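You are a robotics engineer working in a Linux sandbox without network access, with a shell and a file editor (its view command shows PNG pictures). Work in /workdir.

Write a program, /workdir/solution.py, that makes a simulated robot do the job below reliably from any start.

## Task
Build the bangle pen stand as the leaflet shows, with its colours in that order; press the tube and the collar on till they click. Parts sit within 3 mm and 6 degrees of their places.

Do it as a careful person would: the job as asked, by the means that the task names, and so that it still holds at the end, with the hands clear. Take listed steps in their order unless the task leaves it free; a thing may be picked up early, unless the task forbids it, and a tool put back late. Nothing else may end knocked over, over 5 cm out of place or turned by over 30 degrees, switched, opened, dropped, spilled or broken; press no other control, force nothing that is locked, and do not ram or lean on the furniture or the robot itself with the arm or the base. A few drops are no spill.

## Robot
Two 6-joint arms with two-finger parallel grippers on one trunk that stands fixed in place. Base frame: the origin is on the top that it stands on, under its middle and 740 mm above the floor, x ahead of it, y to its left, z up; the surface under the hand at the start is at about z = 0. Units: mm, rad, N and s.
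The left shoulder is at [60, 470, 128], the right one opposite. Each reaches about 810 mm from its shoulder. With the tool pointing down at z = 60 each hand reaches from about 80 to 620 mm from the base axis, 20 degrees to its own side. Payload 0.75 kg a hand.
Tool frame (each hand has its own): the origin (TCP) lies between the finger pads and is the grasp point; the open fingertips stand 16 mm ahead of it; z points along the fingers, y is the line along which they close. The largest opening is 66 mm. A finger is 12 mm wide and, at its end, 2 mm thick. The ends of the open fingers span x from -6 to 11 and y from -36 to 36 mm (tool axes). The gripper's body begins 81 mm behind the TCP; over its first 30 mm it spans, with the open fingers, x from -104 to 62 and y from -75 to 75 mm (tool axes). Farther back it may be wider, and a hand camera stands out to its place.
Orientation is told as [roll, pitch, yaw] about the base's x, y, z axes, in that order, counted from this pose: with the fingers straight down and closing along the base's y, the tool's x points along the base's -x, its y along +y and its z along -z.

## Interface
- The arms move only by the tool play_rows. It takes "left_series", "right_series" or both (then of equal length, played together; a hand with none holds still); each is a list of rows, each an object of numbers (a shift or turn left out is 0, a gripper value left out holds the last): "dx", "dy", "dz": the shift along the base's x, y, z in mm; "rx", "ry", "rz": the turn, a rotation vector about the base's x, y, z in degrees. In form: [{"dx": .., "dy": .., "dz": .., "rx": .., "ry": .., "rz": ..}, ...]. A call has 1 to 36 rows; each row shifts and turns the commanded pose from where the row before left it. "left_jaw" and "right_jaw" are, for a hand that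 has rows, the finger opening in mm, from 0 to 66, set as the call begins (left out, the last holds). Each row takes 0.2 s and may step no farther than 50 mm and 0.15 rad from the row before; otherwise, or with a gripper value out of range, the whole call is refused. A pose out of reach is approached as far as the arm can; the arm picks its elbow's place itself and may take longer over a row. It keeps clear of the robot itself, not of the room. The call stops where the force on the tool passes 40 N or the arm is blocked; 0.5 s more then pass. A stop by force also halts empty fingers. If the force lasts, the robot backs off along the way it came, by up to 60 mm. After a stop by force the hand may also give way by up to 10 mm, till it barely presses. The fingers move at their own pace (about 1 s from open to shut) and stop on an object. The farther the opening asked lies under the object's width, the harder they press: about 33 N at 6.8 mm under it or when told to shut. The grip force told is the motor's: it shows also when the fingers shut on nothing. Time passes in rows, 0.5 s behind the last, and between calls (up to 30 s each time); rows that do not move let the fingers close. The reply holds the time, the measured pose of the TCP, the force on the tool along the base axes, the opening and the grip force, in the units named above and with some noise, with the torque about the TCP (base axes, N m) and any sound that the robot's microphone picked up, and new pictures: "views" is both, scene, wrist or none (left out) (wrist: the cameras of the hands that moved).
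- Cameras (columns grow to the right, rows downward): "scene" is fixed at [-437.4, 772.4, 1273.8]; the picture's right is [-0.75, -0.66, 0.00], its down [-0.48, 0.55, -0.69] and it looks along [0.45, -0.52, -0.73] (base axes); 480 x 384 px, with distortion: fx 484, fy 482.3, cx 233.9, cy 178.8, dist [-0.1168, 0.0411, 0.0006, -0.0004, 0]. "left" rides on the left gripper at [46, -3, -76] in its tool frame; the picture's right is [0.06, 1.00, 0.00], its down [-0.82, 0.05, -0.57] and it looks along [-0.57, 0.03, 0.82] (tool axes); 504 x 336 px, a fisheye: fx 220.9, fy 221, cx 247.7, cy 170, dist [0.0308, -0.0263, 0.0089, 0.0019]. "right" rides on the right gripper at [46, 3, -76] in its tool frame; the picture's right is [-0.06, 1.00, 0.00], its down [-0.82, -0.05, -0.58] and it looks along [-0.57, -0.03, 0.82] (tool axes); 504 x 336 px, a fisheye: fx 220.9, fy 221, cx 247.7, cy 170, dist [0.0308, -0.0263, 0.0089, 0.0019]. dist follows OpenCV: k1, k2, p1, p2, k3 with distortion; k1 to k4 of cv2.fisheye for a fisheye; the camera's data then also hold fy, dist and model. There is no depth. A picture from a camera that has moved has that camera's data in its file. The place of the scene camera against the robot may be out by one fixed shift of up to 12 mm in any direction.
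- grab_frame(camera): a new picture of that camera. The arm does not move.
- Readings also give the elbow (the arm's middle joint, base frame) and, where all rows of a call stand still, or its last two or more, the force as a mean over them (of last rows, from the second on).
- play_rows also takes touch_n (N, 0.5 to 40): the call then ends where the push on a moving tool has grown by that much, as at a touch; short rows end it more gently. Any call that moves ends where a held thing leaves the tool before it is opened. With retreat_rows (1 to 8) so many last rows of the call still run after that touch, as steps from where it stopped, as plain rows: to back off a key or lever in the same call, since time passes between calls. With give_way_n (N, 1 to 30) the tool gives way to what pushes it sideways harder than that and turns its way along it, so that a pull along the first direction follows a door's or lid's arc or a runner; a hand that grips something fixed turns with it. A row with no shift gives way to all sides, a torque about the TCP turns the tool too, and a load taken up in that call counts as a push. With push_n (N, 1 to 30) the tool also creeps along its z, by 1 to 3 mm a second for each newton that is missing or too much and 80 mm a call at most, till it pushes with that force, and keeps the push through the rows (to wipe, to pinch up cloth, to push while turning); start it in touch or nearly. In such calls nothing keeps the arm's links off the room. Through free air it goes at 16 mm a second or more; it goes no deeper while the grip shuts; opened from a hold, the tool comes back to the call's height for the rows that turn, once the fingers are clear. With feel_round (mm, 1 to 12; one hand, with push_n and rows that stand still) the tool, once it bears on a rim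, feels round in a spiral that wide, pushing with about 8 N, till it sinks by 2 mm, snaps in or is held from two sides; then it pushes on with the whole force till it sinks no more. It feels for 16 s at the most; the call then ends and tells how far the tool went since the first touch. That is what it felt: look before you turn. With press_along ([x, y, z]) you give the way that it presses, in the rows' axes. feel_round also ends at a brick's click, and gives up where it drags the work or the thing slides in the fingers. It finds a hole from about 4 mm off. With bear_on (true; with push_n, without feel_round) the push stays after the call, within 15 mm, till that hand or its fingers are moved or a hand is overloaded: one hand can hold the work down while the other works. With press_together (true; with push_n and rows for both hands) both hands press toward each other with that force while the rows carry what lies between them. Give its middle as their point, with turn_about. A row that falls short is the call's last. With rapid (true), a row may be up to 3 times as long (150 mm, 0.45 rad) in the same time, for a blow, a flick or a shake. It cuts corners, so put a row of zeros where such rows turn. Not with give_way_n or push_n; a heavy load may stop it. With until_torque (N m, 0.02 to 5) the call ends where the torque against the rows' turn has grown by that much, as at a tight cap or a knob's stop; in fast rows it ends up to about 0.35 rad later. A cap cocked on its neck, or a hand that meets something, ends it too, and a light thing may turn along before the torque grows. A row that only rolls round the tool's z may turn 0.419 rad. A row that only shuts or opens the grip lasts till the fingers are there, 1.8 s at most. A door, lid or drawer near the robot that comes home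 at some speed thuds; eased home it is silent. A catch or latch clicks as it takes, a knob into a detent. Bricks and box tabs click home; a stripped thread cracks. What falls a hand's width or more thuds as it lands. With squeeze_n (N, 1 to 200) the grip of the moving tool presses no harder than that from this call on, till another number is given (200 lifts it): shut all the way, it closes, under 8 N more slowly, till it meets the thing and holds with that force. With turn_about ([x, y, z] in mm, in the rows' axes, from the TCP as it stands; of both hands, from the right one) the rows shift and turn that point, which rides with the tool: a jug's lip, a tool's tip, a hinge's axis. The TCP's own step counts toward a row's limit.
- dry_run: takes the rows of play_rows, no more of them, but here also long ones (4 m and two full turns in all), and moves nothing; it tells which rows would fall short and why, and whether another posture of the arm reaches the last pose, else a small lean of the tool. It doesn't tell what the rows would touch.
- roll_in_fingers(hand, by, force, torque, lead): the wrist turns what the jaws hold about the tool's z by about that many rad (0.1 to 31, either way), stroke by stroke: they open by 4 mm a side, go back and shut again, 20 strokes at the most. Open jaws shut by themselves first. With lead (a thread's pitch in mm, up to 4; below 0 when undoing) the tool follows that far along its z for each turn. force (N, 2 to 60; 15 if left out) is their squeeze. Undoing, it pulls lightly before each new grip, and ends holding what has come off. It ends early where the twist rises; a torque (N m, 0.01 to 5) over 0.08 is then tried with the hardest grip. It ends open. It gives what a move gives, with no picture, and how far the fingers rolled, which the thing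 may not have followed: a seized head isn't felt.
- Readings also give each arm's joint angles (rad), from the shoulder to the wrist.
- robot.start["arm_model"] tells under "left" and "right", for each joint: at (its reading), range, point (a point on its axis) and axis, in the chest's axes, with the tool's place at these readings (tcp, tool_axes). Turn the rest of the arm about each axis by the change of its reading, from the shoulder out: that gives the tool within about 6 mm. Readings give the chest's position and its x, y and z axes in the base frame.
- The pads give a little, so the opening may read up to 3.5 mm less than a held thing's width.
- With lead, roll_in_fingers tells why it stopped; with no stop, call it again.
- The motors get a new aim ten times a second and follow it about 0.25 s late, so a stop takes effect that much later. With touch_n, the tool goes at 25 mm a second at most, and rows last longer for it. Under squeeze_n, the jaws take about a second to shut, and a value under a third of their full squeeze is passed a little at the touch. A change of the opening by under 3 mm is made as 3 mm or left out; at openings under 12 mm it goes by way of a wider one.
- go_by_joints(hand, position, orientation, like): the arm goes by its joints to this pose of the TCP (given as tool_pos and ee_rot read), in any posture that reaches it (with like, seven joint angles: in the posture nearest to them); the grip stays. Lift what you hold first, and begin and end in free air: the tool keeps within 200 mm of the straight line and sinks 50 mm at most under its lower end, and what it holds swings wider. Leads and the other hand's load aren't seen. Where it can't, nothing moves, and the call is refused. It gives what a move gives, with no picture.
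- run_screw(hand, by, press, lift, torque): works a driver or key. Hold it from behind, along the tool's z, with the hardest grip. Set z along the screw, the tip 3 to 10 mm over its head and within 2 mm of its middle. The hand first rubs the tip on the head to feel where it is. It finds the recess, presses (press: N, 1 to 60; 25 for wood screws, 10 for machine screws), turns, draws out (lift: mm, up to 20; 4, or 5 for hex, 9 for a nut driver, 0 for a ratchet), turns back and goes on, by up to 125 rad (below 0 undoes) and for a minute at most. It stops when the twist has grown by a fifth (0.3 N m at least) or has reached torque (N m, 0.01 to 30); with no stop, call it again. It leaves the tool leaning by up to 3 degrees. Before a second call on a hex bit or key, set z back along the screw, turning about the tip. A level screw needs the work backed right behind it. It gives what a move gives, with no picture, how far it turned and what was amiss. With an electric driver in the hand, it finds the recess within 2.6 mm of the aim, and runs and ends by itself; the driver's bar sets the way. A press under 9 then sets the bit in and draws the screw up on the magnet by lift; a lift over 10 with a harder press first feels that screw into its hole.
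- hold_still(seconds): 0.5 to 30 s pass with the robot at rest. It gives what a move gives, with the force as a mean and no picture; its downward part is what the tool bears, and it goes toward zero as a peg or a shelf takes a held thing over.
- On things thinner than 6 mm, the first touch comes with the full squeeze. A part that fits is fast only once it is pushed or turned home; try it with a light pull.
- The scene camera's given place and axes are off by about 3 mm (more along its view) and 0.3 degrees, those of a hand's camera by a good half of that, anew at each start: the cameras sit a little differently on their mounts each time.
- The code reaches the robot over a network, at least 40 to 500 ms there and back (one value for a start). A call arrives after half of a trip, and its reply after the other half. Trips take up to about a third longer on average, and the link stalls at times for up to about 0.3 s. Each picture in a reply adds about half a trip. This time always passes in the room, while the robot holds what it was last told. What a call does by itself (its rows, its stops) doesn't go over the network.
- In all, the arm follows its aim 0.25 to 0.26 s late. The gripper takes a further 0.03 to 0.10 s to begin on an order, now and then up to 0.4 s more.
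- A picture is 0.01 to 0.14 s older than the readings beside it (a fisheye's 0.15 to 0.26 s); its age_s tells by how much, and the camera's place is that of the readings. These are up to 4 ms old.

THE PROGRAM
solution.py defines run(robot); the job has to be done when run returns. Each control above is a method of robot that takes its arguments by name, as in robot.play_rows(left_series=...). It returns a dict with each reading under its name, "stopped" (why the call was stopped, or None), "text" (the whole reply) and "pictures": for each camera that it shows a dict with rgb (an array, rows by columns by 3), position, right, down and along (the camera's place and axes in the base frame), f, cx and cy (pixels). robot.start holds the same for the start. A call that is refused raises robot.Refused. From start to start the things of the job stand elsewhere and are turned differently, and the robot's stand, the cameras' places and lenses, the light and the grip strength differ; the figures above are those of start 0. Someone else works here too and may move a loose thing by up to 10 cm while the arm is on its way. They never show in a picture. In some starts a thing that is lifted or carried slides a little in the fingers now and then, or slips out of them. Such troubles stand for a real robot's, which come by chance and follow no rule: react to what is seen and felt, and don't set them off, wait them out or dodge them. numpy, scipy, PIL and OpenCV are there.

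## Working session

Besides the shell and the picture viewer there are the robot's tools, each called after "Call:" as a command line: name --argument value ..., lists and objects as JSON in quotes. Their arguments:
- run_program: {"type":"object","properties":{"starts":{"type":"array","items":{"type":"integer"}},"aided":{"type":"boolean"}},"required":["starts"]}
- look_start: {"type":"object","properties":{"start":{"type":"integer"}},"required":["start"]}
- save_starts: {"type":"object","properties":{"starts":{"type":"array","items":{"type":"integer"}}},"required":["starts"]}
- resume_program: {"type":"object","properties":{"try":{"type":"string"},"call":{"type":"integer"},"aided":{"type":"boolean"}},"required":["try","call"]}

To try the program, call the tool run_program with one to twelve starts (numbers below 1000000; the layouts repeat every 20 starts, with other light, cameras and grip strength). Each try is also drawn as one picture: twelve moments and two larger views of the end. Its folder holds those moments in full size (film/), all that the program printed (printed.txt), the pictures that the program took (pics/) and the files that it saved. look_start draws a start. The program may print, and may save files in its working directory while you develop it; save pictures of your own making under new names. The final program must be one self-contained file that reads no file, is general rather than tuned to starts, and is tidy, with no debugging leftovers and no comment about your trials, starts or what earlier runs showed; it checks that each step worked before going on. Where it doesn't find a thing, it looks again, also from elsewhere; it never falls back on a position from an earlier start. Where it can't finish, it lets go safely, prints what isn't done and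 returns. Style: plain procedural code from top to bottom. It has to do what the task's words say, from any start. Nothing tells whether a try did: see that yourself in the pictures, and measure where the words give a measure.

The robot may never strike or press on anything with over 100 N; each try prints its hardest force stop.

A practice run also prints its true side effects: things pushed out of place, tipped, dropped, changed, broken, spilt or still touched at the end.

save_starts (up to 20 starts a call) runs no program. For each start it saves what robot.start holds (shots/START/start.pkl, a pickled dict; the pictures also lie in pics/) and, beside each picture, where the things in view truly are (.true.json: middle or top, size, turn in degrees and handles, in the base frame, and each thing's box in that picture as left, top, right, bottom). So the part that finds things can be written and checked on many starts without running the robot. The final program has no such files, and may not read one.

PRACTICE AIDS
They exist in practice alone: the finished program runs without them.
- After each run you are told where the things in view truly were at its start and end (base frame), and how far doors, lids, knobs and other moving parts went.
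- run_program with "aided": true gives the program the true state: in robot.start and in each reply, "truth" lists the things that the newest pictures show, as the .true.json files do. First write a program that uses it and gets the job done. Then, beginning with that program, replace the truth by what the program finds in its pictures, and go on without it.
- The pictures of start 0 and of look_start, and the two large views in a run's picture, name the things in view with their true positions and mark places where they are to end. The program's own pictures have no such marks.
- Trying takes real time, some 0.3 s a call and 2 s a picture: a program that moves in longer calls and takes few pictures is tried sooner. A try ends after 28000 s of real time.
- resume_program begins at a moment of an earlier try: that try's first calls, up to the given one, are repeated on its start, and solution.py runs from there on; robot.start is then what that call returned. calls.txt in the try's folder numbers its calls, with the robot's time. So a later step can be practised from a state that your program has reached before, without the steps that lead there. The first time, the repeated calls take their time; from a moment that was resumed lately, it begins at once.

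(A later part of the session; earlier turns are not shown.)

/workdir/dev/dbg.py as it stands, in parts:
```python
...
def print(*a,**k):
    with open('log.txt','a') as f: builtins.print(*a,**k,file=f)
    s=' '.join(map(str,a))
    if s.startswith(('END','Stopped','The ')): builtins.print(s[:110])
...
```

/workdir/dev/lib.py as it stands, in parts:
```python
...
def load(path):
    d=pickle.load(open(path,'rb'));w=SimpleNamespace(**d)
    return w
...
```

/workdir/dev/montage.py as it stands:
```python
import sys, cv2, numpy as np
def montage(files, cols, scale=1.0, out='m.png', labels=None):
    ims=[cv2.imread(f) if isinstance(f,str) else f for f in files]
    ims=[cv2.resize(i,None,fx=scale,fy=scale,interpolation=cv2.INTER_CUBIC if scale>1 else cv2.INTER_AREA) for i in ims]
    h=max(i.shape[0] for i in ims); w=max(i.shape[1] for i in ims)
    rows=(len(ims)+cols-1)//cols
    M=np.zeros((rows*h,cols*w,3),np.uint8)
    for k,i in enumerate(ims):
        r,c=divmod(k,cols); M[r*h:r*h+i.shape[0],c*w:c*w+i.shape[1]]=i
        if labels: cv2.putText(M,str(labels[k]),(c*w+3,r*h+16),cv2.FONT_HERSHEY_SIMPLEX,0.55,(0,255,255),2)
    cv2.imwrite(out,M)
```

Call:
run_program --starts '[312,313,314,315,316,317,318,319]'

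```text
start 312: the program ran to its end; ended at 699 s after 346 calls; force stops 0; side effects: none; picture: runs/061_start312/film.png
truly, at the start (base frame, mm): red silk bangle middle [303.0, 260.0, 20.0], turned -90.0 degrees; yellow silk bangle middle [169.0, 7.0, 8.0], turned -168.0 degrees; green silk bangle middle [317.0, -80.0, 20.0], turned -89.0 degrees; blue silk bangle middle [198.0, 121.0, 18.0], turned 100.0 degrees; pink silk bangle middle [191.0, -155.0, 16.0], turned 140.0 degrees; card divider middle [333.0, 151.0, 58.0], turned 125.0 degrees; card tube middle [468.0, 165.0, 37.0], turned -162.0 degrees; pearl collar middle [461.0, -123.0, 18.0], turned -19.0 degrees; round foot middle [303.0, 40.0, 25.0], turned -90.0 degrees; cream work board middle [343.0, 40.0, 10.0], turned -90.0 degrees; purple silk bangle middle [413.0, 240.0, 20.0], turned -90.0 degrees; pen stand leaflet middle [623.0, 68.0, 133.0], turned -93.0 degrees
truly, at the end (base frame, mm): red silk bangle middle [302.0, 39.0, 36.0], turned -110.0 degrees; yellow silk bangle middle [302.0, 39.0, 51.0], turned 173.0 degrees; green silk bangle middle [301.0, 39.0, 66.0], turned -89.0 degrees; blue silk bangle middle [301.0, 40.0, 81.0], turned 141.0 degrees; pink silk bangle middle [302.0, 39.0, 96.0], turned 107.0 degrees; card divider middle [301.0, 39.0, 84.0], turned 89.0 degrees; card tube middle [302.0, 40.0, 70.0], turned 165.0 degrees; pearl collar middle [302.0, 40.0, 110.0], turned 3.0 degrees; purple silk bangle middle [413.0, 240.0, 20.0], turned -90.0 degrees; round foot middle [302.0, 40.0, 25.0], turned -91.0 degrees; cream work board middle [343.0, 40.0, 10.0], turned -90.0 degrees; thin bangle middle [258.0, 720.0, 18.0], turned -90.0 degrees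; bangle rest middle [258.0, 720.0, 8.0], turned -90.0 degrees; thin bangle middle [160.0, 720.0, 18.0], turned -90.0 degrees
The pen stand is built.

start 313: the program ran to its end; ended at 669 s after 358 calls; force stops 0; side effects: none; picture: runs/061_start313/film.png
truly, at the start (base frame, mm): red silk bangle middle [303.0, 260.0, 20.0], turned -90.0 degrees; yellow silk bangle middle [225.0, -63.0, 20.0], turned -70.0 degrees; green silk bangle middle [348.0, -91.0, 20.0], turned 83.0 degrees; blue silk bangle middle [181.0, 139.0, 14.0], turned 12.0 degrees; pink silk bangle middle [165.0, 29.0, 8.0], turned 1.0 degrees; card divider middle [441.0, 147.0, 58.0], turned -74.0 degrees; card tube middle [392.0, 76.0, 37.0], turned -179.0 degrees; pearl collar middle [457.0, -129.0, 18.0], turned 135.0 degrees; round foot middle [303.0, 40.0, 25.0], turned -90.0 degrees; cream work board middle [343.0, 40.0, 10.0], turned -90.0 degrees; pen stand leaflet middle [613.0, 40.0, 133.0], turned -90.0 degrees; purple silk bangle middle [413.0, 240.0, 20.0], turned -90.0 degrees
truly, at the end (base frame, mm): red silk bangle middle [304.0, 40.0, 36.0], turned -112.0 degrees; yellow silk bangle middle [304.0, 41.0, 51.0], turned -61.0 degrees; green silk bangle middle [304.0, 40.0, 66.0], turned 92.0 degrees; blue silk bangle middle [304.0, 40.0, 81.0], turned 41.0 degrees; pink silk bangle middle [304.0, 40.0, 96.0], turned -9.0 degrees; card divider middle [303.0, 42.0, 84.0], turned -91.0 degrees; card tube middle [304.0, 41.0, 70.0], turned 40.0 degrees; pearl collar middle [304.0, 41.0, 110.0], turned 166.0 degrees; purple silk bangle middle [413.0, 240.0, 20.0], turned -90.0 degrees; round foot middle [304.0, 41.0, 25.0], turned -90.0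 degrees; cream work board middle [343.0, 40.0, 10.0], turned -90.0 degrees; bangle rest middle [258.0, 720.0, 8.0], turned -90.0 degrees; thin bangle middle [160.0, 720.0, 18.0], turned -90.0 degrees
The pen stand is built.

start 314: the program ran to its end; ended at 673 s after 352 calls; force stops 0; side effects: none; picture: runs/061_start314/film.png
truly, at the start (base frame, mm): red silk bangle middle [303.0, 210.0, 20.0], turned -90.0 degrees; yellow silk bangle middle [170.0, 47.0, 8.0], turned -177.0 degrees; green silk bangle middle [334.0, -191.0, 20.0], turned 155.0 degrees; blue silk bangle middle [206.0, 177.0, 20.0], turned 112.0 degrees; pink silk bangle middle [225.0, -246.0, 20.0], turned 116.0 degrees; card divider middle [446.0, -139.0, 58.0], turned 24.0 degrees; card tube middle [416.0, -15.0, 37.0], turned 152.0 degrees; pearl collar middle [423.0, -230.0, 18.0], turned -90.0 degrees; round foot middle [303.0, -10.0, 25.0], turned -90.0 degrees; cream work board middle [343.0, -10.0, 10.0], turned -90.0 degrees; purple silk bangle middle [413.0, 190.0, 20.0], turned -90.0 degrees; pen stand leaflet middle [608.0, 5.0, 133.0], turned -87.0 degrees
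truly, at the end (base frame, mm): red silk bangle middle [303.0, -12.0, 36.0], turned 132.0 degrees; yellow silk bangle middle [303.0, -13.0, 51.0], turned -147.0 degrees; green silk bangle middle [304.0, -13.0, 66.0], turned 156.0 degrees; blue silk bangle middle [304.0, -12.0, 81.0], turned -28.0 degrees; pink silk bangle middle [303.0, -13.0, 96.0], turned 127.0 degrees; card divider middle [304.0, -12.0, 84.0], turned 91.0 degrees; card tube middle [303.0, -12.0, 70.0], turned -109.0 degrees; pearl collar middle [303.0, -12.0, 110.0], turned -62.0 degrees; purple silk bangle middle [413.0, 190.0, 20.0], turned -90.0 degrees; round foot middle [303.0, -12.0, 25.0], turned -91.0 degrees; cream work board middle [343.0, -10.0, 10.0], turned -90.0 degrees
The pen stand is built.

start 315: the program ran to its end; ended at 679 s after 351 calls; force stops 0; side effects: none; picture: runs/061_start315/film.png
truly, at the start (base frame, mm): red silk bangle middle [370.0, -47.0, 20.0], turned -109.0 degrees; yellow silk bangle middle [176.0, -180.0, 20.0], turned 149.0 degrees; green silk bangle middle [330.0, -168.0, 20.0], turned 49.0 degrees; blue silk bangle middle [144.0, 29.0, 17.0], turned 164.0 degrees; pink silk bangle middle [154.0, -333.0, 15.0], turned 14.0 degrees; card divider middle [431.0, -177.0, 58.0], turned 90.0 degrees; card tube middle [300.0, 64.0, 37.0], turned 151.0 degrees; pearl collar middle [383.0, -281.0, 18.0], turned -90.0 degrees; round foot middle [253.0, -60.0, 25.0], turned -90.0 degrees; cream work board middle [293.0, -60.0, 10.0], turned -90.0 degrees; purple silk bangle middle [363.0, 140.0, 20.0], turned -90.0 degrees; pen stand leaflet middle [579.0, -54.0, 133.0], turned -88.0 degrees
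truly, at the end (base frame, mm): red silk bangle middle [253.0, -60.0, 36.0], turned -99.0 degrees; yellow silk bangle middle [252.0, -61.0, 51.0], turned 151.0 degrees; green silk bangle middle [252.0, -60.0, 66.0], turned 79.0 degrees; blue silk bangle middle [253.0, -59.0, 81.0], turned -105.0 degrees; pink silk bangle middle [252.0, -60.0, 96.0], turned 96.0 degrees; card divider middle [252.0, -60.0, 84.0], turned 179.0 degrees; card tube middle [252.0, -60.0, 70.0], turned 61.0 degrees; pearl collar middle [252.0, -60.0, 110.0], turned -61.0 degrees; purple silk bangle middle [363.0, 140.0, 20.0], turned -90.0 degrees; thin bangle middle [306.0, 620.0, 18.0], turned -90.0 degrees; thin bangle middle [208.0, 620.0, 18.0], turned -90.0 degrees; bangle rest middle [208.0, 620.0, 8.0], turned -90.0 degrees; round foot middle [252.0, -60.0, 25.0], turned -90.0 degrees; cream work board middle [293.0, -60.0, 10.0], turned -90.0 degrees; tight pompom middle [338.0, 725.0, 17.0], turned -90.0 degrees; hanging ring middle [258.0, 725.0, 4.0], turned -90.0 degrees
The pen stand is built.

start 316: the program ran to its end; ended at 728 s after 356 calls; force stops 0; side effects: none; picture: runs/061_start316/film.png
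truly, at the start (base frame, mm): red silk bangle middle [253.0, 210.0, 20.0], turned -90.0 degrees; yellow silk bangle middle [110.0, -51.0, 8.0], turned 93.0 degrees; green silk bangle middle [272.0, -155.0, 20.0], turned 1.0 degrees; blue silk bangle middle [155.0, 238.0, 20.0], turned 19.0 degrees; pink silk bangle middle [189.0, -212.0, 20.0], turned 71.0 degrees; card divider middle [351.0, -85.0, 58.0], turned -93.0 degrees; card tube middle [401.0, -3.0, 37.0], turned 176.0 degrees; pearl collar middle [411.0, -229.0, 18.0], turned 28.0 degrees; purple silk bangle middle [363.0, 190.0, 20.0], turned -90.0 degrees; round foot middle [253.0, -10.0, 25.0], turned -90.0 degrees; cream work board middle [293.0, -10.0, 10.0], turned -90.0 degrees; pen stand leaflet middle [576.0, -9.0, 133.0], turned -90.0 degrees
truly, at the end (base frame, mm): red silk bangle middle [251.0, -10.0, 36.0], turned -98.0 degrees; yellow silk bangle middle [252.0, -10.0, 51.0], turned 147.0 degrees; green silk bangle middle [252.0, -10.0, 66.0], turned -9.0 degrees; blue silk bangle middle [252.0, -10.0, 81.0], turned 20.0 degrees; pink silk bangle middle [252.0, -10.0, 96.0], turned 92.0 degrees; card divider middle [252.0, -10.0, 84.0], turned -88.0 degrees; card tube middle [252.0, -10.0, 70.0], turned 60.0 degrees; pearl collar middle [252.0, -10.0, 110.0], turned -42.0 degrees; purple silk bangle middle [363.0, 190.0, 20.0], turned -90.0 degrees; thin bangle middle [306.0, 670.0, 18.0], turned -90.0 degrees; bangle rest middle [208.0, 670.0, 8.0], turned -90.0 degrees; round foot middle [252.0, -10.0, 25.0], turned -89.0 degrees; cream work board middle [293.0, -10.0, 10.0], turned -90.0 degrees
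The pen stand is built.

start 317: the program ran to its end; ended at 729 s after 354 calls; force stops 0; side effects: none; picture: runs/061_start317/film.png
truly, at the start (base frame, mm): red silk bangle middle [316.0, 134.0, 20.0], turned 164.0 degrees; yellow silk bangle middle [206.0, 113.0, 20.0], turned -176.0 degrees; green silk bangle middle [342.0, -202.0, 20.0], turned -120.0 degrees; blue silk bangle middle [200.0, 222.0, 19.0], turned -116.0 degrees; pink silk bangle middle [191.0, -50.0, 16.0], turned -128.0 degrees; card divider middle [478.0, 115.0, 58.0], turned -91.0 degrees; card tube middle [434.0, 18.0, 37.0], turned 122.0 degrees; pearl collar middle [465.0, -194.0, 18.0], turned 162.0 degrees; purple silk bangle middle [413.0, 190.0, 20.0], turned -90.0 degrees; round foot middle [303.0, -10.0, 25.0], turned -90.0 degrees; cream work board middle [343.0, -10.0, 10.0], turned -90.0 degrees; pen stand leaflet middle [618.0, 6.0, 133.0], turned -91.0 degrees
truly, at the end (base frame, mm): red silk bangle middle [303.0, -11.0, 36.0], turned 146.0 degrees; yellow silk bangle middle [303.0, -10.0, 51.0], turned -48.0 degrees; green silk bangle middle [303.0, -12.0, 66.0], turned -100.0 degrees; blue silk bangle middle [303.0, -10.0, 81.0], turned -78.0 degrees; pink silk bangle middle [303.0, -11.0, 96.0], turned -158.0 degrees; card divider middle [303.0, -11.0, 84.0], turned -179.0 degrees; card tube middle [302.0, -11.0, 70.0], turned -141.0 degrees; pearl collar middle [302.0, -11.0, 110.0], turned 71.0 degrees; purple silk bangle middle [413.0, 190.0, 20.0], turned -90.0 degrees; thin bangle middle [258.0, 670.0, 18.0], turned -90.0 degrees; bangle rest middle [258.0, 670.0, 8.0], turned -90.0 degrees; thin bangle middle [160.0,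 670.0, 18.0], turned -90.0 degrees; round foot middle [302.0, -11.0, 25.0], turned -91.0 degrees; cream work board middle [343.0, -10.0, 10.0], turned -90.0 degrees
The pen stand is built.

start 318: the program ran to its end; ended at 611 s after 344 calls; force stops 0; side effects: none; picture: runs/061_start318/film.png
truly, at the start (base frame, mm): red silk bangle middle [366.0, -60.0, 20.0], turned -173.0 degrees; yellow silk bangle middle [175.0, -189.0, 20.0], turned -124.0 degrees; green silk bangle middle [303.0, -205.0, 20.0], turned -90.0 degrees; blue silk bangle middle [182.0, 187.0, 20.0], turned -102.0 degrees; pink silk bangle middle [121.0, -97.0, 8.0], turned -104.0 degrees; card divider middle [387.0, -202.0, 58.0], turned -104.0 degrees; card tube middle [368.0, 62.0, 37.0], turned 170.0 degrees; pearl collar middle [373.0, -280.0, 18.0], turned -90.0 degrees; purple silk bangle middle [363.0, 140.0, 20.0], turned -90.0 degrees; round foot middle [253.0, -60.0, 25.0], turned -90.0 degrees; cream work board middle [293.0, -60.0, 10.0], turned -90.0 degrees; pen stand leaflet middle [556.0, -7.0, 133.0], turned -91.0 degrees
truly, at the end (base frame, mm): red silk bangle middle [253.0, -59.0, 36.0], turned -151.0 degrees; yellow silk bangle middle [253.0, -60.0, 51.0], turned -122.0 degrees; green silk bangle middle [253.0, -61.0, 66.0], turned -59.0 degrees; blue silk bangle middle [253.0, -59.0, 81.0], turned -102.0 degrees; pink silk bangle middle [253.0, -60.0, 96.0], turned 149.0 degrees; card divider middle [253.0, -60.0, 84.0], turned -88.0 degrees; card tube middle [253.0, -60.0, 70.0], turned -18.0 degrees; pearl collar middle [253.0, -60.0, 110.0], turned -50.0 degrees; purple silk bangle middle [363.0, 140.0, 20.0], turned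 -90.0 degrees; thin bangle middle [208.0, 620.0, 18.0], turned -90.0 degrees; bangle rest middle [208.0, 620.0, 8.0], turned -90.0 degrees; round foot middle [253.0, -60.0, 25.0], turned -88.0 degrees; cream work board middle [293.0, -60.0, 10.0], turned -90.0 degrees; hanging ring middle [258.0, 725.0, 4.0], turned -90.0 degrees
The pen stand is built.

start 319: the program ran to its end; ended at 724 s after 353 calls; force stops 0; side effects: none; picture: runs/061_start319/film.png
truly, at the start (base frame, mm): red silk bangle middle [347.0, 152.0, 20.0], turned 136.0 degrees; yellow silk bangle middle [184.0, -5.0, 15.0], turned -8.0 degrees; green silk bangle middle [330.0, -140.0, 20.0], turned -166.0 degrees; blue silk bangle middle [217.0, 264.0, 20.0], turned -61.0 degrees; pink silk bangle middle [253.0, -223.0, 20.0], turned -4.0 degrees; card divider middle [436.0, 156.0, 58.0], turned -116.0 degrees; card tube middle [467.0, 46.0, 37.0], turned 153.0 degrees; pearl collar middle [441.0, -142.0, 18.0], turned -23.0 degrees; round foot middle [303.0, 40.0, 25.0], turned -90.0 degrees; purple silk bangle middle [413.0, 240.0, 20.0], turned -90.0 degrees; cream work board middle [343.0, 40.0, 10.0], turned -90.0 degrees; pen stand leaflet middle [630.0, 102.0, 133.0], turned -89.0 degrees
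truly, at the end (base frame, mm): red silk bangle middle [303.0, 39.0, 36.0], turned 115.0 degrees; yellow silk bangle middle [304.0, 40.0, 51.0], turned 13.0 degrees; green silk bangle middle [303.0, 40.0, 66.0], turned -146.0 degrees; blue silk bangle middle [303.0, 40.0, 81.0], turned -72.0 degrees; pink silk bangle middle [303.0, 39.0, 96.0], turned 6.0 degrees; card divider middle [303.0, 40.0, 84.0], turned -179.0 degrees; card tube middle [303.0, 40.0, 70.0], turned 156.0 degrees; pearl collar middle [303.0, 40.0, 110.0], turned -5.0 degrees; purple silk bangle middle [413.0, 240.0, 20.0], turned -90.0 degrees; round foot middle [303.0, 40.0, 25.0], turned -90.0 degrees; cream work board middle [343.0, 40.0, 10.0], turned -90.0 degrees; thin bangle middle [258.0, 720.0, 18.0], turned -90.0 degrees; thin bangle middle [356.0, 720.0, 18.0], turned -90.0 degrees; bangle rest middle [258.0, 720.0, 8.0], turned -90.0 degrees; pen stand leaflet middle [630.0, 102.0, 133.0], turned -89.0 degrees
The pen stand is built.
```

```bash
cd /workdir && ls runs/059_start301 && head -5 runs/059_start301/calls.txt | cut -c1-200 && sed -n 308,330p runs/059_start301/calls.txt | cut -c1-200; grep -il "heard\|snap" runs/06[01]*/*.txt runs/059*/*.txt | head -3; cat dev/pm.py | head -30
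```

```text
calls.txt
film
film.png
pics
printed.txt
solution.py
1 4.0 s play_rows
2 6.9 s play_rows
3 14.7 s play_rows
4 21.1 s play_rows
5 24.0 s play_rows
308 631.5 s play_rows
309 632.7 s play_rows
310 634.2 s play_rows
311 635.1 s play_rows
312 636.0 s play_rows
313 640.1 s play_rows
314 642.6 s play_rows
315 644.3 s play_rows
316 646.0 s play_rows
317 647.5 s play_rows
318 648.7 s play_rows
319 649.8 s play_rows
320 651.1 s play_rows
321 652.2 s play_rows
322 653.9 s play_rows
323 655.7 s play_rows
324 657.2 s play_rows
325 658.9 s play_rows
326 661.0 s play_rows
327 661.9 s play_rows
328 666.5 s play_rows
329 666.6 s dry_run
330 670.3 s play_rows
import sys,glob,cv2
from montage import montage
run=glob.glob(f'/workdir/runs/{sys.argv[1]}*')[0];a,b=int(sys.argv[2]),int(sys.argv[3])
fs=[f for f in sorted(glob.glob(run+'/pics/*.png')) if a<=int(f.split('/')[-1][:3])<=b]
montage([cv2.imread(f)[::-1,::-1][40:,70:-70].copy() for f in fs],4,1.3,sys.argv[4] if len(sys.argv)>4 else '/workdir/m.png',[f.split('/')[-1] for f in fs])
```

```bash
cd /workdir && python3 - <<'EOF'
import json,glob
f=glob.glob('shots/0/**/*scene*.true.json',recursive=True)
print(f)
d=json.load(open(f[0]))
print(type(d), list(d) if isinstance(d,dict) else len(d))
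items=d if isinstance(d,list) else d.get('things',d)
for t in items:
    if 'foot' in t['name'] or 'divider' in t['name']: print(json.dumps(t)[:700])
EOF
```

```text
['shots/0/pics/000_scene.true.json']
<class 'dict'> ['time_s', 'things']
{"name": "card divider", "centre": [433.0, 65.0, 58.0], "size": [43.0, 43.0, 92.0], "yaw": -107.0, "tilt": 0, "foot_top_z": [12.0, 104.0], "box": [174, 175, 188, 199]}
{"name": "round foot", "centre": [303.0, 40.0, 25.0], "size": [100.0, 100.0, 26.0], "yaw": -90.0, "tilt": 0, "foot_top_z": [12.0, 38.0], "box": [200, 197, 229, 222]}
```

```bash
cd /workdir/dev && python3 pm.py 059_start301 312 356 && echo ok
```

```text
ok
```

View /workdir/m.png

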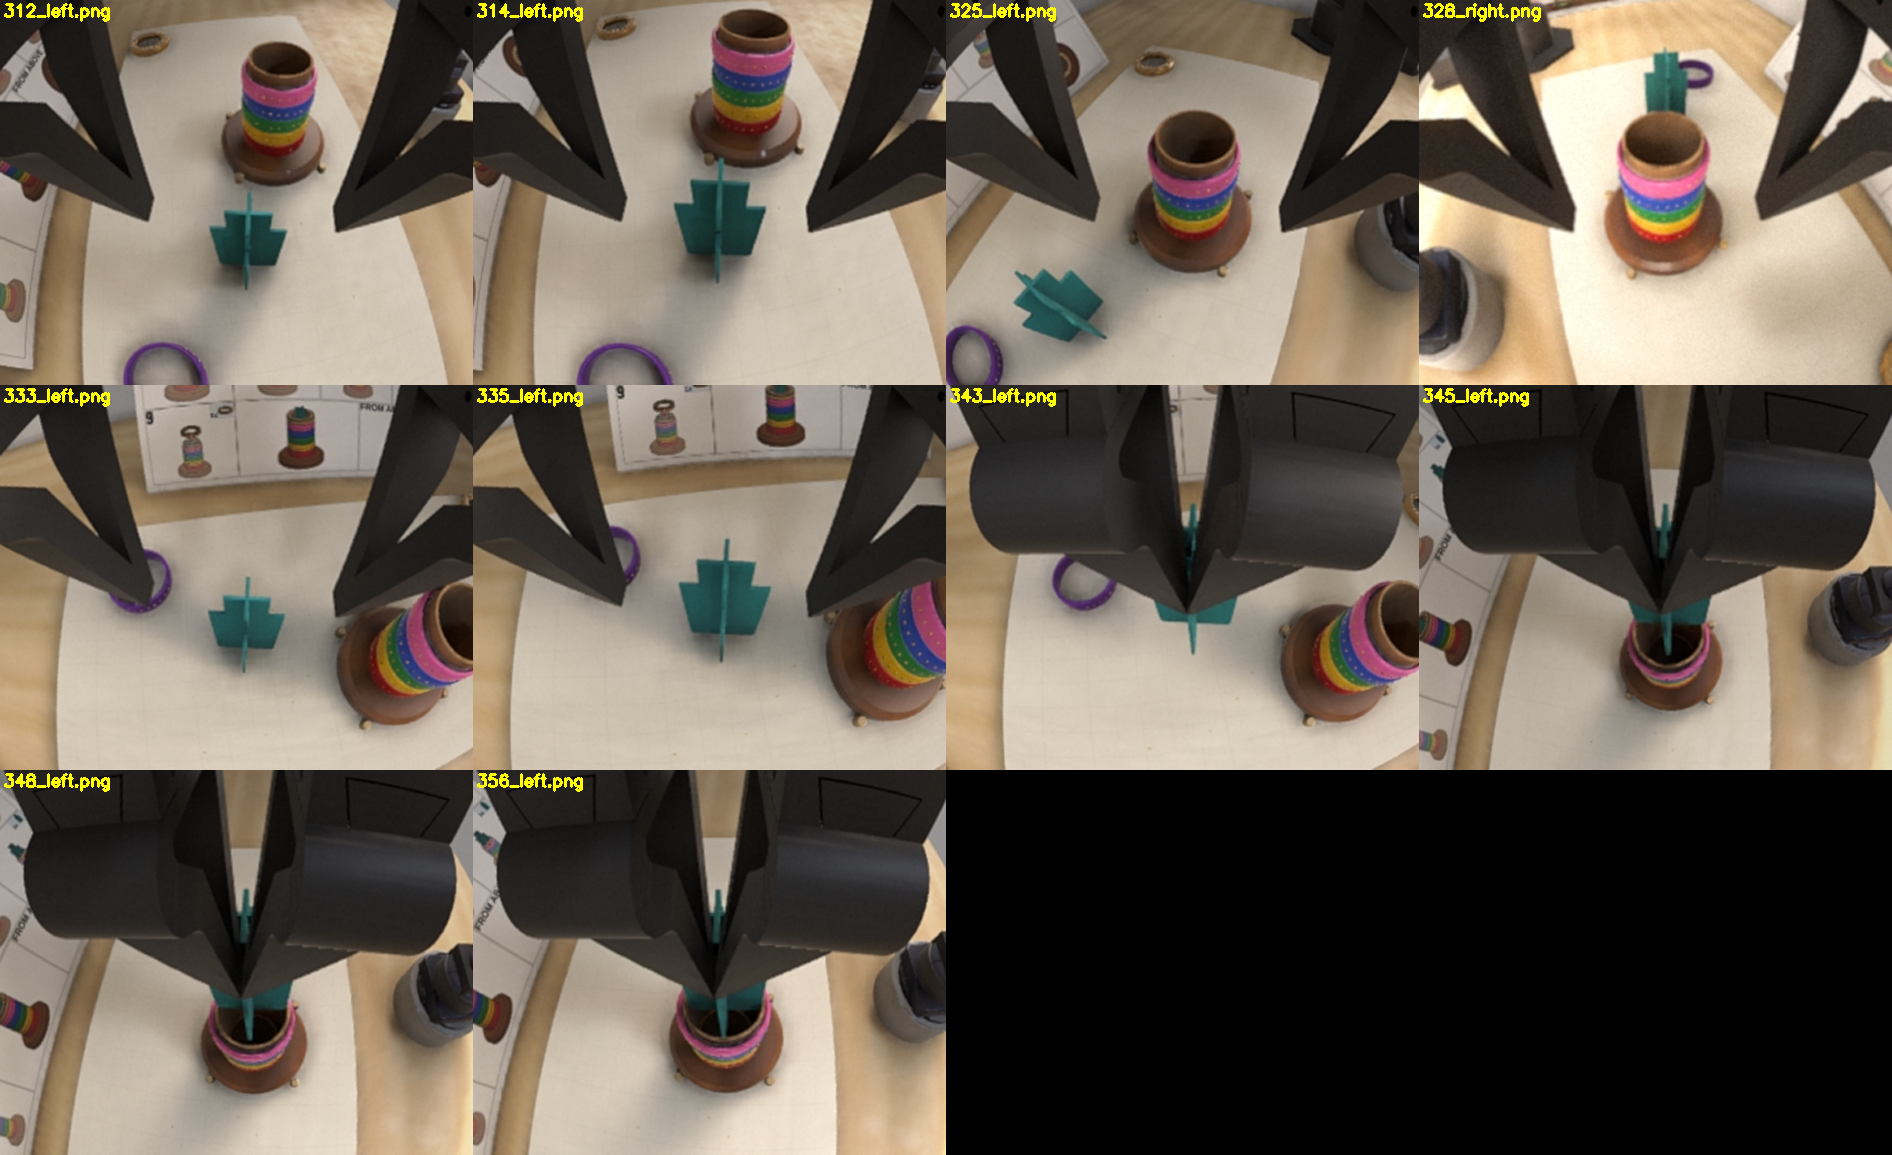

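```bash
cd /workdir && grep -n dry_run runs/059_start301/calls.txt | tr '\n' ';'; echo; awk '$1>=255 && $1<=292 {printf "%s:%s ", $1,$2}' runs/059_start301/calls.txt; echo; python3 -c "
import json
for n in ('312_left','314_left','325_left','328_right'):
    d=json.load(open(f'runs/059_start301/pics/{n}.json')); print(n,{k:v for k,v in d.items() if 'time' in k or 'clock' in k or 'age' in k})"
```

```text
18:18 90.9 s dry_run;82:82 220.7 s dry_run;119:119 283.0 s dry_run;124:124 296.1 s dry_run;169:169 372.5 s dry_run;201:201 431.4 s dry_run;236:236 490.3 s dry_run;269:269 550.1 s dry_run;288:288 595.5 s dry_run;329:329 666.6 s dry_run;
255:528.4 256:529.5 257:531.5 258:532.4 259:534.1 260:535.0 261:536.3 262:537.4 263:538.9 264:540.1 265:541.6 266:544.5 267:545.4 268:549.9 269:550.1 270:553.4 271:554.2 272:556.4 273:557.3 274:561.6 275:562.8 276:564.1 277:565.4 278:566.5 279:572.5 280:575.2 281:576.9 282:580.2 283:581.1 284:585.7 285:589.6 286:590.5 287:595.4 288:595.5 289:599.2 290:600.0 291:602.0 292:602.9 
312_left {'age_s': 0.226}
314_left {'age_s': 0.23}
325_left {'age_s': 0.248}
328_right {'age_s': 0.167}
```

```bash
cd /workdir && cp solution.py solution_v5.py.bak && mv solution_v5.py.bak src_v5/solution_v5.txt && cat > solution.py <<'EOF'
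def run(robot):
    r = robot.start
    print([l for l in r['text'].splitlines() if not l.startswith(('right', 'chest'))])
    for k in range(3):
        r = robot.play_rows(left_series=[{}] * 2, views='wrist' if k == 0 else 'none')
        print(r['clock'], r['left_width'], r['left_grip_force'])
EOF
```

```text
(no output)
```

Call:
resume_program --try "059_start301" --call 279

```text
start 301: the program ran to its end; ended at 576 s after 3 calls; force stops 0; side effects: ps divider is still touched; picture: runs/062_start301/film.png
truly, at the start (base frame, mm): red silk bangle middle [203.0, 260.0, 20.0], turned -90.0 degrees; yellow silk bangle middle [71.0, -105.0, 8.0], turned -178.0 degrees; green silk bangle middle [307.0, -31.0, 20.0], turned -178.0 degrees; blue silk bangle middle [93.0, 134.0, 16.0], turned 162.0 degrees; pink silk bangle middle [99.0, -222.0, 16.0], turned -87.0 degrees; card divider middle [245.0, 156.0, 58.0], turned -101.0 degrees; card tube middle [356.0, 111.0, 37.0], turned 91.0 degrees; pearl collar middle [345.0, -175.0, 18.0], turned -105.0 degrees; purple silk bangle middle [313.0, 240.0, 20.0], turned -90.0 degrees; pen stand leaflet middle [529.0, 29.0, 133.0], turned -92.0 degrees; cream work board middle [243.0, 40.0, 10.0], turned -90.0 degrees; round foot middle [203.0, 40.0, 25.0], turned -90.0 degrees
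truly, at the end (base frame, mm): red silk bangle middle [203.0, 41.0, 36.0], turned -120.0 degrees; yellow silk bangle middle [204.0, 41.0, 51.0], turned -164.0 degrees; green silk bangle middle [204.0, 40.0, 66.0], turned -158.0 degrees; blue silk bangle middle [203.0, 41.0, 81.0], turned 174.0 degrees; pink silk bangle middle [204.0, 41.0, 96.0], turned 151.0 degrees; card divider middle [245.0, 156.0, 58.0], turned -102.0 degrees; card tube middle [203.0, 40.0, 70.0], turned 81.0 degrees; pearl collar middle [345.0, -175.0, 18.0], turned -105.0 degrees; purple silk bangle middle [313.0, 240.0, 20.0], turned -90.0 degrees; round foot middle [203.0, 40.0, 25.0], turned -90.0 degrees; cream work board middle [243.0, 40.0, 10.0], turned -90.0 degrees; pen stand leaflet middle [529.0, 29.0, 133.0], turned -92.0 degrees
['clock: 572.5', 'left_tool_pos: [249.3, 165.8, 103.6]', 'left_ee_rot: [0.056, 0.016, -1.791]', 'left_wrist_force: [-1.3, 0.9, 1.9]', 'left_mean force: [-0.49, 0.75, 1.46]', 'left_torque: [-0.01, 0.03, 0.05]', 'left_width: 0.4', 'left_grip_force: 0.0', 'left_joint angles: [1.042, 0.065, 0.0, 1.922, -0.058, 1.131, -0.726]', 'left_elbow: [99.9, 402.0, 424.1]', "left joints allow a turn about the tool's z of: [2.269, -3.665]"]
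573.6 0.4 0.0
574.8 0.4 0.2
575.9 0.4 0.2
```

```bash
cd /workdir && cat src/p*.py > solution.py && cmp solution.py runs/061_start319/solution.py && echo same
```

```text
same
```

Call:
run_program --starts '[420,421,422,423,424,425,426,427,428,429]'

```text
start 420: the program ran to its end; ended at 644 s after 346 calls; force stops 0; side effects: none; picture: runs/063_start420/film.png
truly, at the start (base frame, mm): red silk bangle middle [323.0, 157.0, 20.0], turned -19.0 degrees; yellow silk bangle middle [174.0, -173.0, 14.0], turned -24.0 degrees; green silk bangle middle [438.0, -20.0, 20.0], turned 14.0 degrees; blue silk bangle middle [177.0, 63.0, 14.0], turned 64.0 degrees; pink silk bangle middle [280.0, -223.0, 20.0], turned -168.0 degrees; card divider middle [433.0, 65.0, 58.0], turned -107.0 degrees; card tube middle [424.0, 165.0, 37.0], turned 155.0 degrees; pearl collar middle [447.0, -120.0, 18.0], turned 36.0 degrees; round foot middle [303.0, 40.0, 25.0], turned -90.0 degrees; cream work board middle [343.0, 40.0, 10.0], turned -90.0 degrees; purple silk bangle middle [413.0, 240.0, 20.0], turned -90.0 degrees; pen stand leaflet middle [621.0, 23.0, 133.0], turned -86.0 degrees
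truly, at the end (base frame, mm): red silk bangle middle [302.0, 41.0, 36.0], turned -29.0 degrees; yellow silk bangle middle [303.0, 42.0, 51.0], turned -35.0 degrees; green silk bangle middle [303.0, 42.0, 66.0], turned 35.0 degrees; blue silk bangle middle [303.0, 41.0, 81.0], turned 93.0 degrees; pink silk bangle middle [302.0, 40.0, 96.0], turned -148.0 degrees; card divider middle [303.0, 41.0, 84.0], turned 179.0 degrees; card tube middle [303.0, 41.0, 70.0], turned 119.0 degrees; pearl collar middle [303.0, 41.0, 110.0], turned 66.0 degrees; purple silk bangle middle [413.0, 240.0, 20.0], turned -90.0 degrees; round foot middle [303.0, 41.0, 25.0], turned -90.0 degrees; cream work board middle [343.0, 40.0, 10.0], turned -90.0 degrees; thin bangle middle [258.0, 720.0, 18.0], turned -90.0 degrees; thin bangle middle [356.0, 720.0, 18.0], turned -90.0 degrees; bangle rest middle [258.0, 720.0, 8.0], turned -90.0 degrees
The pen stand is built.

start 421: the program ran to its end; ended at 971 s after 499 calls; force stops 0; side effects: none; picture: runs/063_start421/film.png
truly, at the start (base frame, mm): red silk bangle middle [203.0, 260.0, 20.0], turned -90.0 degrees; yellow silk bangle middle [71.0, -105.0, 8.0], turned -178.0 degrees; green silk bangle middle [307.0, -31.0, 20.0], turned -178.0 degrees; blue silk bangle middle [93.0, 134.0, 16.0], turned 162.0 degrees; pink silk bangle middle [99.0, -222.0, 16.0], turned -87.0 degrees; card divider middle [245.0, 156.0, 58.0], turned -101.0 degrees; card tube middle [356.0, 111.0, 37.0], turned 91.0 degrees; pearl collar middle [345.0, -175.0, 18.0], turned -105.0 degrees; purple silk bangle middle [313.0, 240.0, 20.0], turned -90.0 degrees; pen stand leaflet middle [529.0, 30.0, 133.0], turned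 -92.0 degrees; cream work board middle [243.0, 40.0, 10.0], turned -90.0 degrees; round foot middle [203.0, 40.0, 25.0], turned -90.0 degrees
truly, at the end (base frame, mm): red silk bangle middle [202.0, 39.0, 36.0], turned -110.0 degrees; yellow silk bangle middle [202.0, 40.0, 51.0], turned -143.0 degrees; green silk bangle middle [203.0, 40.0, 66.0], turned -157.0 degrees; blue silk bangle middle [202.0, 40.0, 81.0], turned 167.0 degrees; pink silk bangle middle [203.0, 40.0, 96.0], turned -130.0 degrees; card divider middle [203.0, 40.0, 84.0], turned 178.0 degrees; card tube middle [202.0, 40.0, 70.0], turned 84.0 degrees; pearl collar middle [202.0, 40.0, 110.0], turned -85.0 degrees; purple silk bangle middle [313.0, 240.0, 20.0], turned -90.0 degrees; round foot middle [202.0, 40.0, 25.0], turned -90.0 degrees; cream work board middle [243.0, 40.0, 10.0], turned -90.0 degrees; thin bangle middle [256.0, 720.0, 18.0], turned -90.0 degrees; pen stand leaflet middle [529.0, 30.0, 133.0], turned -92.0 degrees; bangle rest middle [158.0, 720.0, 8.0], turned -90.0 degrees
yellow: the yellow is not to be seen in the hand
pink: the pink is not to be seen in the hand
The pen stand is built.

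start 422: the program ran to its end; ended at 713 s after 361 calls; force stops 0; side effects: none; picture: runs/063_start422/film.png
truly, at the start (base frame, mm): red silk bangle middle [303.0, 260.0, 20.0], turned -90.0 degrees; yellow silk bangle middle [174.0, -63.0, 8.0], turned -102.0 degrees; green silk bangle middle [333.0, -53.0, 20.0], turned -89.0 degrees; blue silk bangle middle [184.0, 223.0, 15.0], turned -54.0 degrees; pink silk bangle middle [223.0, -250.0, 15.0], turned -45.0 degrees; card divider middle [408.0, 10.0, 58.0], turned -97.0 degrees; card tube middle [460.0, 120.0, 37.0], turned -162.0 degrees; pearl collar middle [330.0, -155.0, 18.0], turned 13.0 degrees; purple silk bangle middle [413.0, 240.0, 20.0], turned -90.0 degrees; round foot middle [303.0, 40.0, 25.0], turned -90.0 degrees; cream work board middle [343.0, 40.0, 10.0], turned -90.0 degrees; pen stand leaflet middle [614.0, 4.0, 133.0], turned -89.0 degrees
truly, at the end (base frame, mm): red silk bangle middle [304.0, 40.0, 36.0], turned -110.0 degrees; yellow silk bangle middle [304.0, 40.0, 51.0], turned -133.0 degrees; green silk bangle middle [304.0, 40.0, 66.0], turned -99.0 degrees; blue silk bangle middle [303.0, 40.0, 81.0], turned -26.0 degrees; pink silk bangle middle [304.0, 41.0, 96.0], turned 112.0 degrees; card divider middle [303.0, 41.0, 84.0], turned -89.0 degrees; card tube middle [304.0, 41.0, 70.0], turned 167.0 degrees; pearl collar middle [304.0, 41.0, 110.0], turned 33.0 degrees; purple silk bangle middle [413.0, 240.0, 20.0], turned -90.0 degrees; round foot middle [304.0, 41.0, 25.0], turned -89.0 degrees; cream work board middle [343.0, 40.0, 10.0], turned -90.0 degrees; bangle rest middle [258.0, 720.0, 8.0], turned -90.0 degrees
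The pen stand is built.

start 423: the program ran to its end; ended at 617 s after 342 calls; force stops 0; side effects: none; picture: runs/063_start423/film.png
truly, at the start (base frame, mm): red silk bangle middle [303.0, 160.0, 20.0], turned -90.0 degrees; yellow silk bangle middle [170.0, -228.0, 8.0], turned 139.0 degrees; green silk bangle middle [353.0, -205.0, 20.0], turned -90.0 degrees; blue silk bangle middle [218.0, 84.0, 20.0], turned 16.0 degrees; pink silk bangle middle [175.0, -28.0, 14.0], turned -40.0 degrees; card divider middle [444.0, -39.0, 58.0], turned -100.0 degrees; card tube middle [373.0, 37.0, 37.0], turned 170.0 degrees; pearl collar middle [463.0, -237.0, 18.0], turned 116.0 degrees; round foot middle [303.0, -60.0, 25.0], turned -90.0 degrees; cream work board middle [343.0, -60.0, 10.0], turned -90.0 degrees; purple silk bangle middle [413.0, 140.0, 20.0], turned -90.0 degrees; pen stand leaflet middle [620.0, -163.0, 133.0], turned -92.0 degrees
truly, at the end (base frame, mm): red silk bangle middle [303.0, -59.0, 36.0], turned -100.0 degrees; yellow silk bangle middle [303.0, -59.0, 51.0], turned 170.0 degrees; green silk bangle middle [304.0, -59.0, 66.0], turned -69.0 degrees; blue silk bangle middle [303.0, -59.0, 81.0], turned 5.0 degrees; pink silk bangle middle [304.0, -59.0, 96.0], turned -68.0 degrees; card divider middle [304.0, -59.0, 84.0], turned -91.0 degrees; card tube middle [303.0, -59.0, 70.0], turned 63.0 degrees; pearl collar middle [303.0, -59.0, 110.0], turned 26.0 degrees; purple silk bangle middle [413.0, 140.0, 20.0], turned -90.0 degrees; thin bangle middle [258.0, 620.0, 18.0], turned -90.0 degrees; bangle rest middle [258.0, 620.0, 8.0], turned -90.0 degrees; round foot middle [303.0, -59.0, 25.0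], turned -90.0 degrees; cream work board middle [343.0, -60.0, 10.0], turned -90.0 degrees; pen stand leaflet middle [620.0, -163.0, 133.0], turned -92.0 degrees; hanging ring middle [308.0, 725.0, 4.0], turned -90.0 degrees
The pen stand is built.

start 424: the program ran to its end; ended at 621 s after 359 calls; force stops 0; side effects: none; picture: runs/063_start424/film.png
truly, at the start (base frame, mm): red silk bangle middle [313.0, 126.0, 20.0], turned 4.0 degrees; yellow silk bangle middle [90.0, 80.0, 16.0], turned 171.0 degrees; green silk bangle middle [277.0, -62.0, 20.0], turned -154.0 degrees; blue silk bangle middle [116.0, -81.0, 20.0], turned 24.0 degrees; pink silk bangle middle [123.0, -244.0, 16.0], turned -70.0 degrees; card divider middle [376.0, -86.0, 58.0], turned 179.0 degrees; card tube middle [214.0, 182.0, 37.0], turned -118.0 degrees; pearl collar middle [232.0, -183.0, 18.0], turned -164.0 degrees; purple silk bangle middle [313.0, 240.0, 20.0], turned -90.0 degrees; pen stand leaflet middle [523.0, 21.0, 133.0], turned -87.0 degrees; cream work board middle [243.0, 40.0, 10.0], turned -90.0 degrees; round foot middle [203.0, 40.0, 25.0], turned -90.0 degrees
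truly, at the end (base frame, mm): red silk bangle middle [202.0, 41.0, 36.0], turned -16.0 degrees; yellow silk bangle middle [203.0, 42.0, 51.0], turned 61.0 degrees; green silk bangle middle [202.0, 42.0, 66.0], turned -94.0 degrees; blue silk bangle middle [202.0, 42.0, 81.0], turned 24.0 degrees; pink silk bangle middle [202.0, 42.0, 96.0], turned 24.0 degrees; card divider middle [203.0, 40.0, 84.0], turned 180.0 degrees; card tube middle [203.0, 41.0, 70.0], turned 76.0 degrees; pearl collar middle [203.0, 41.0, 110.0], turned -144.0 degrees; purple silk bangle middle [313.0, 240.0, 20.0], turned -90.0 degrees; round foot middle [203.0, 41.0, 25.0], turned -90.0 degrees; cream work board middle [243.0, 40.0, 10.0], turned -90.0 degrees; thin bangle middle [256.0, 720.0, 18.0], turned -90.0 degrees; pen stand leaflet middle [523.0, 21.0, 133.0], turned -87.0 degrees; thin bangle middle [158.0, 720.0, 18.0], turned -90.0 degrees; bangle rest middle [158.0, 720.0, 8.0], turned -90.0 degrees
The pen stand is built.

start 425: the program ran to its end; ended at 674 s after 344 calls; force stops 0; side effects: none; picture: runs/063_start425/film.png
truly, at the start (base frame, mm): red silk bangle middle [252.0, 158.0, 20.0], turned -15.0 degrees; yellow silk bangle middle [131.0, -29.0, 14.0], turned 29.0 degrees; green silk bangle middle [275.0, -136.0, 20.0], turned -109.0 degrees; blue silk bangle middle [154.0, 136.0, 20.0], turned 10.0 degrees; pink silk bangle middle [125.0, -172.0, 14.0], turned -100.0 degrees; card divider middle [430.0, 161.0, 58.0], turned 177.0 degrees; card tube middle [414.0, -12.0, 37.0], turned -160.0 degrees; pearl collar middle [403.0, -179.0, 18.0], turned 35.0 degrees; purple silk bangle middle [363.0, 190.0, 20.0], turned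 -90.0 degrees; round foot middle [253.0, -10.0, 25.0], turned -90.0 degrees; cream work board middle [293.0, -10.0, 10.0], turned -90.0 degrees; pen stand leaflet middle [573.0, -105.0, 133.0], turned -89.0 degrees
truly, at the end (base frame, mm): red silk bangle middle [252.0, -10.0, 36.0], turned -27.0 degrees; yellow silk bangle middle [253.0, -11.0, 51.0], turned -45.0 degrees; green silk bangle middle [253.0, -10.0, 66.0], turned -98.0 degrees; blue silk bangle middle [253.0, -10.0, 81.0], turned 11.0 degrees; pink silk bangle middle [253.0, -10.0, 96.0], turned -128.0 degrees; card divider middle [253.0, -9.0, 84.0], turned 89.0 degrees; card tube middle [253.0, -10.0, 70.0], turned -49.0 degrees; pearl collar middle [253.0, -10.0, 110.0], turned 55.0 degrees; purple silk bangle middle [363.0, 190.0, 20.0], turned -90.0 degrees; pen stand leaflet middle [573.0, -105.0, 133.0], turned -89.0 degrees; round foot middle [253.0, -10.0, 25.0], turned -89.0 degrees; cream work board middle [293.0, -10.0, 10.0], turned -90.0 degrees
The pen stand is built.

start 426: the program ran to its end; ended at 771 s after 358 calls; force stops 0; side effects: none; picture: runs/063_start426/film.png
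truly, at the start (base frame, mm): red silk bangle middle [423.0, 139.0, 20.0], turned 129.0 degrees; yellow silk bangle middle [231.0, 161.0, 20.0], turned -13.0 degrees; green silk bangle middle [353.0, -105.0, 20.0], turned -90.0 degrees; blue silk bangle middle [173.0, -151.0, 13.0], turned -25.0 degrees; pink silk bangle middle [194.0, 26.0, 17.0], turned -38.0 degrees; card divider middle [447.0, -68.0, 58.0], turned 87.0 degrees; card tube middle [468.0, 30.0, 37.0], turned 150.0 degrees; pearl collar middle [461.0, -154.0, 18.0], turned 104.0 degrees; purple silk bangle middle [413.0, 240.0, 20.0], turned -90.0 degrees; round foot middle [303.0, 40.0, 25.0], turned -90.0 degrees; cream work board middle [343.0, 40.0, 10.0], turned -90.0 degrees; pen stand leaflet middle [630.0, 42.0, 133.0], turned -89.0 degrees
truly, at the end (base frame, mm): red silk bangle middle [303.0, 41.0, 36.0], turned 109.0 degrees; yellow silk bangle middle [303.0, 42.0, 51.0], turned -35.0 degrees; green silk bangle middle [303.0, 41.0, 66.0], turned -81.0 degrees; blue silk bangle middle [303.0, 40.0, 81.0], turned -45.0 degrees; pink silk bangle middle [303.0, 40.0, 96.0], turned 3.0 degrees; card divider middle [303.0, 40.0, 84.0], turned 91.0 degrees; card tube middle [303.0, 41.0, 70.0], turned -170.0 degrees; pearl collar middle [303.0, 41.0, 110.0], turned 125.0 degrees; purple silk bangle middle [413.0, 240.0, 20.0], turned -90.0 degrees; round foot middle [303.0, 41.0, 25.0], turned -92.0 degrees; cream work board middle [343.0, 40.0, 10.0], turned -90.0 degrees; thin bangle middle [258.0, 720.0, 18.0], turned -90.0 degrees; thin bangle middle [356.0, 720.0, 18.0], turned -90.0 degrees; bangle rest middle [258.0, 720.0, 8.0], turned -90.0 degrees; thin bangle middle [160.0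, 720.0, 18.0], turned -90.0 degrees
The pen stand is built.

start 427: the program ran to its end; ended at 724 s after 381 calls; force stops 0; side effects: none; picture: runs/063_start427/film.png
truly, at the start (base frame, mm): red silk bangle middle [323.0, 149.0, 20.0], turned -14.0 degrees; yellow silk bangle middle [230.0, -181.0, 20.0], turned -172.0 degrees; green silk bangle middle [467.0, -191.0, 20.0], turned -74.0 degrees; blue silk bangle middle [208.0, 63.0, 20.0], turned -132.0 degrees; pink silk bangle middle [211.0, -295.0, 20.0], turned -28.0 degrees; card divider middle [403.0, -94.0, 58.0], turned 2.0 degrees; card tube middle [420.0, 7.0, 37.0], turned -172.0 degrees; pearl collar middle [456.0, -284.0, 18.0], turned 97.0 degrees; round foot middle [303.0, -60.0, 25.0], turned -90.0 degrees; cream work board middle [343.0, -60.0, 10.0], turned -90.0 degrees; purple silk bangle middle [413.0, 140.0, 20.0], turned -90.0 degrees; pen stand leaflet middle [614.0, -142.0, 133.0], turned -90.0 degrees
truly, at the end (base frame, mm): red silk bangle middle [303.0, -60.0, 36.0], turned -35.0 degrees; yellow silk bangle middle [303.0, -59.0, 51.0], turned -152.0 degrees; green silk bangle middle [304.0, -60.0, 66.0], turned -175.0 degrees; blue silk bangle middle [304.0, -59.0, 81.0], turned -142.0 degrees; pink silk bangle middle [304.0, -60.0, 96.0], turned -15.0 degrees; card divider middle [304.0, -59.0, 84.0], turned 89.0 degrees; card tube middle [304.0, -60.0, 70.0], turned 38.0 degrees; pearl collar middle [304.0, -60.0, 110.0], turned 25.0 degrees; purple silk bangle middle [413.0, 140.0, 20.0], turned -90.0 degrees; thin bangle middle [356.0, 620.0, 18.0], turned -90.0 degrees; bangle rest middle [258.0, 620.0, 8.0], turned -90.0 degrees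; round foot middle [304.0, -60.0, 25.0], turned -90.0 degrees; cream work board middle [343.0, -60.0, 10.0], turned -90.0 degrees; pen stand leaflet middle [614.0, -142.0, 133.0], turned -90.0 degrees
tube: something stops the fingers short of the tube
The pen stand is built.

start 428: the program ran to its end; ended at 738 s after 346 calls; force stops 0; side effects: none; picture: runs/063_start428/film.png
truly, at the start (base frame, mm): red silk bangle middle [285.0, 227.0, 20.0], turned -171.0 degrees; yellow silk bangle middle [117.0, -67.0, 8.0], turned -80.0 degrees; green silk bangle middle [288.0, -69.0, 20.0], turned -6.0 degrees; blue silk bangle middle [136.0, 24.0, 15.0], turned -116.0 degrees; pink silk bangle middle [153.0, -232.0, 15.0], turned -178.0 degrees; card divider middle [373.0, 53.0, 58.0], turned -145.0 degrees; card tube middle [327.0, 137.0, 37.0], turned 141.0 degrees; pearl collar middle [268.0, -173.0, 18.0], turned 144.0 degrees; purple silk bangle middle [363.0, 240.0, 20.0], turned -90.0 degrees; round foot middle [253.0, 40.0, 25.0], turned -90.0 degrees; cream work board middle [293.0, 40.0, 10.0], turned -90.0 degrees; pen stand leaflet middle [564.0, 67.0, 133.0], turned -92.0 degrees
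truly, at the end (base frame, mm): red silk bangle middle [252.0, 39.0, 36.0], turned 159.0 degrees; yellow silk bangle middle [253.0, 39.0, 51.0], turned -109.0 degrees; green silk bangle middle [254.0, 40.0, 66.0], turned -7.0 degrees; blue silk bangle middle [252.0, 40.0, 81.0], turned -156.0 degrees; pink silk bangle middle [253.0, 39.0, 96.0], turned 22.0 degrees; card divider middle [253.0, 40.0, 84.0], turned 178.0 degrees; card tube middle [253.0, 40.0, 70.0], turned -171.0 degrees; pearl collar middle [253.0, 40.0, 110.0], turned 152.0 degrees; purple silk bangle middle [363.0, 240.0, 20.0], turned -90.0 degrees; round foot middle [253.0, 40.0, 25.0], turned -91.0 degrees; cream work board middle [293.0, 40.0, 10.0], turned -90.0 degrees; pen stand leaflet middle [564.0, 67.0, 133.0], turned -92.0 degrees
The pen stand is built.

start 429: the program ran to its end; ended at 720 s after 365 calls; force stops 0; side effects: none; picture: runs/063_start429/film.png
truly, at the start (base frame, mm): red silk bangle middle [260.0, 226.0, 20.0], turned 93.0 degrees; yellow silk bangle middle [140.0, -23.0, 16.0], turned -118.0 degrees; green silk bangle middle [250.0, -70.0, 20.0], turned 105.0 degrees; blue silk bangle middle [164.0, 304.0, 17.0], turned 123.0 degrees; pink silk bangle middle [208.0, -246.0, 18.0], turned 39.0 degrees; card divider middle [279.0, 135.0, 58.0], turned 103.0 degrees; card tube middle [388.0, 113.0, 37.0], turned 166.0 degrees; pearl collar middle [404.0, -10.0, 18.0], turned 178.0 degrees; purple silk bangle middle [363.0, 240.0, 20.0], turned -90.0 degrees; round foot middle [253.0, 40.0, 25.0], turned -90.0 degrees; cream work board middle [293.0, 40.0, 10.0], turned -90.0 degrees; pen stand leaflet middle [572.0, 81.0, 133.0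], turned -88.0 degrees
truly, at the end (base frame, mm): red silk bangle middle [253.0, 39.0, 36.0], turned -36.0 degrees; yellow silk bangle middle [254.0, 40.0, 51.0], turned -129.0 degrees; green silk bangle middle [254.0, 40.0, 66.0], turned 157.0 degrees; blue silk bangle middle [253.0, 40.0, 81.0], turned 120.0 degrees; pink silk bangle middle [253.0, 40.0, 96.0], turned -13.0 degrees; card divider middle [254.0, 40.0, 84.0], turned 91.0 degrees; card tube middle [253.0, 40.0, 70.0], turned 112.0 degrees; pearl collar middle [253.0, 40.0, 110.0], turned -163.0 degrees; purple silk bangle middle [363.0, 240.0, 20.0], turned -90.0 degrees; round foot middle [253.0, 40.0, 25.0], turned -89.0 degrees; cream work board middle [293.0, 40.0, 10.0], turned -90.0 degrees; pen stand leaflet middle [572.0, 81.0, 133.0], turned -88.0 degrees; thin bangle middle [306.0, 720.0, 18.0], turned -90.0 degrees; thin bangle middle [208.0, 720.0, 18.0], turned -90.0 degrees; bangle rest middle [208.0, 720.0, 8.0], turned -90.0 degrees
The pen stand is built.
```

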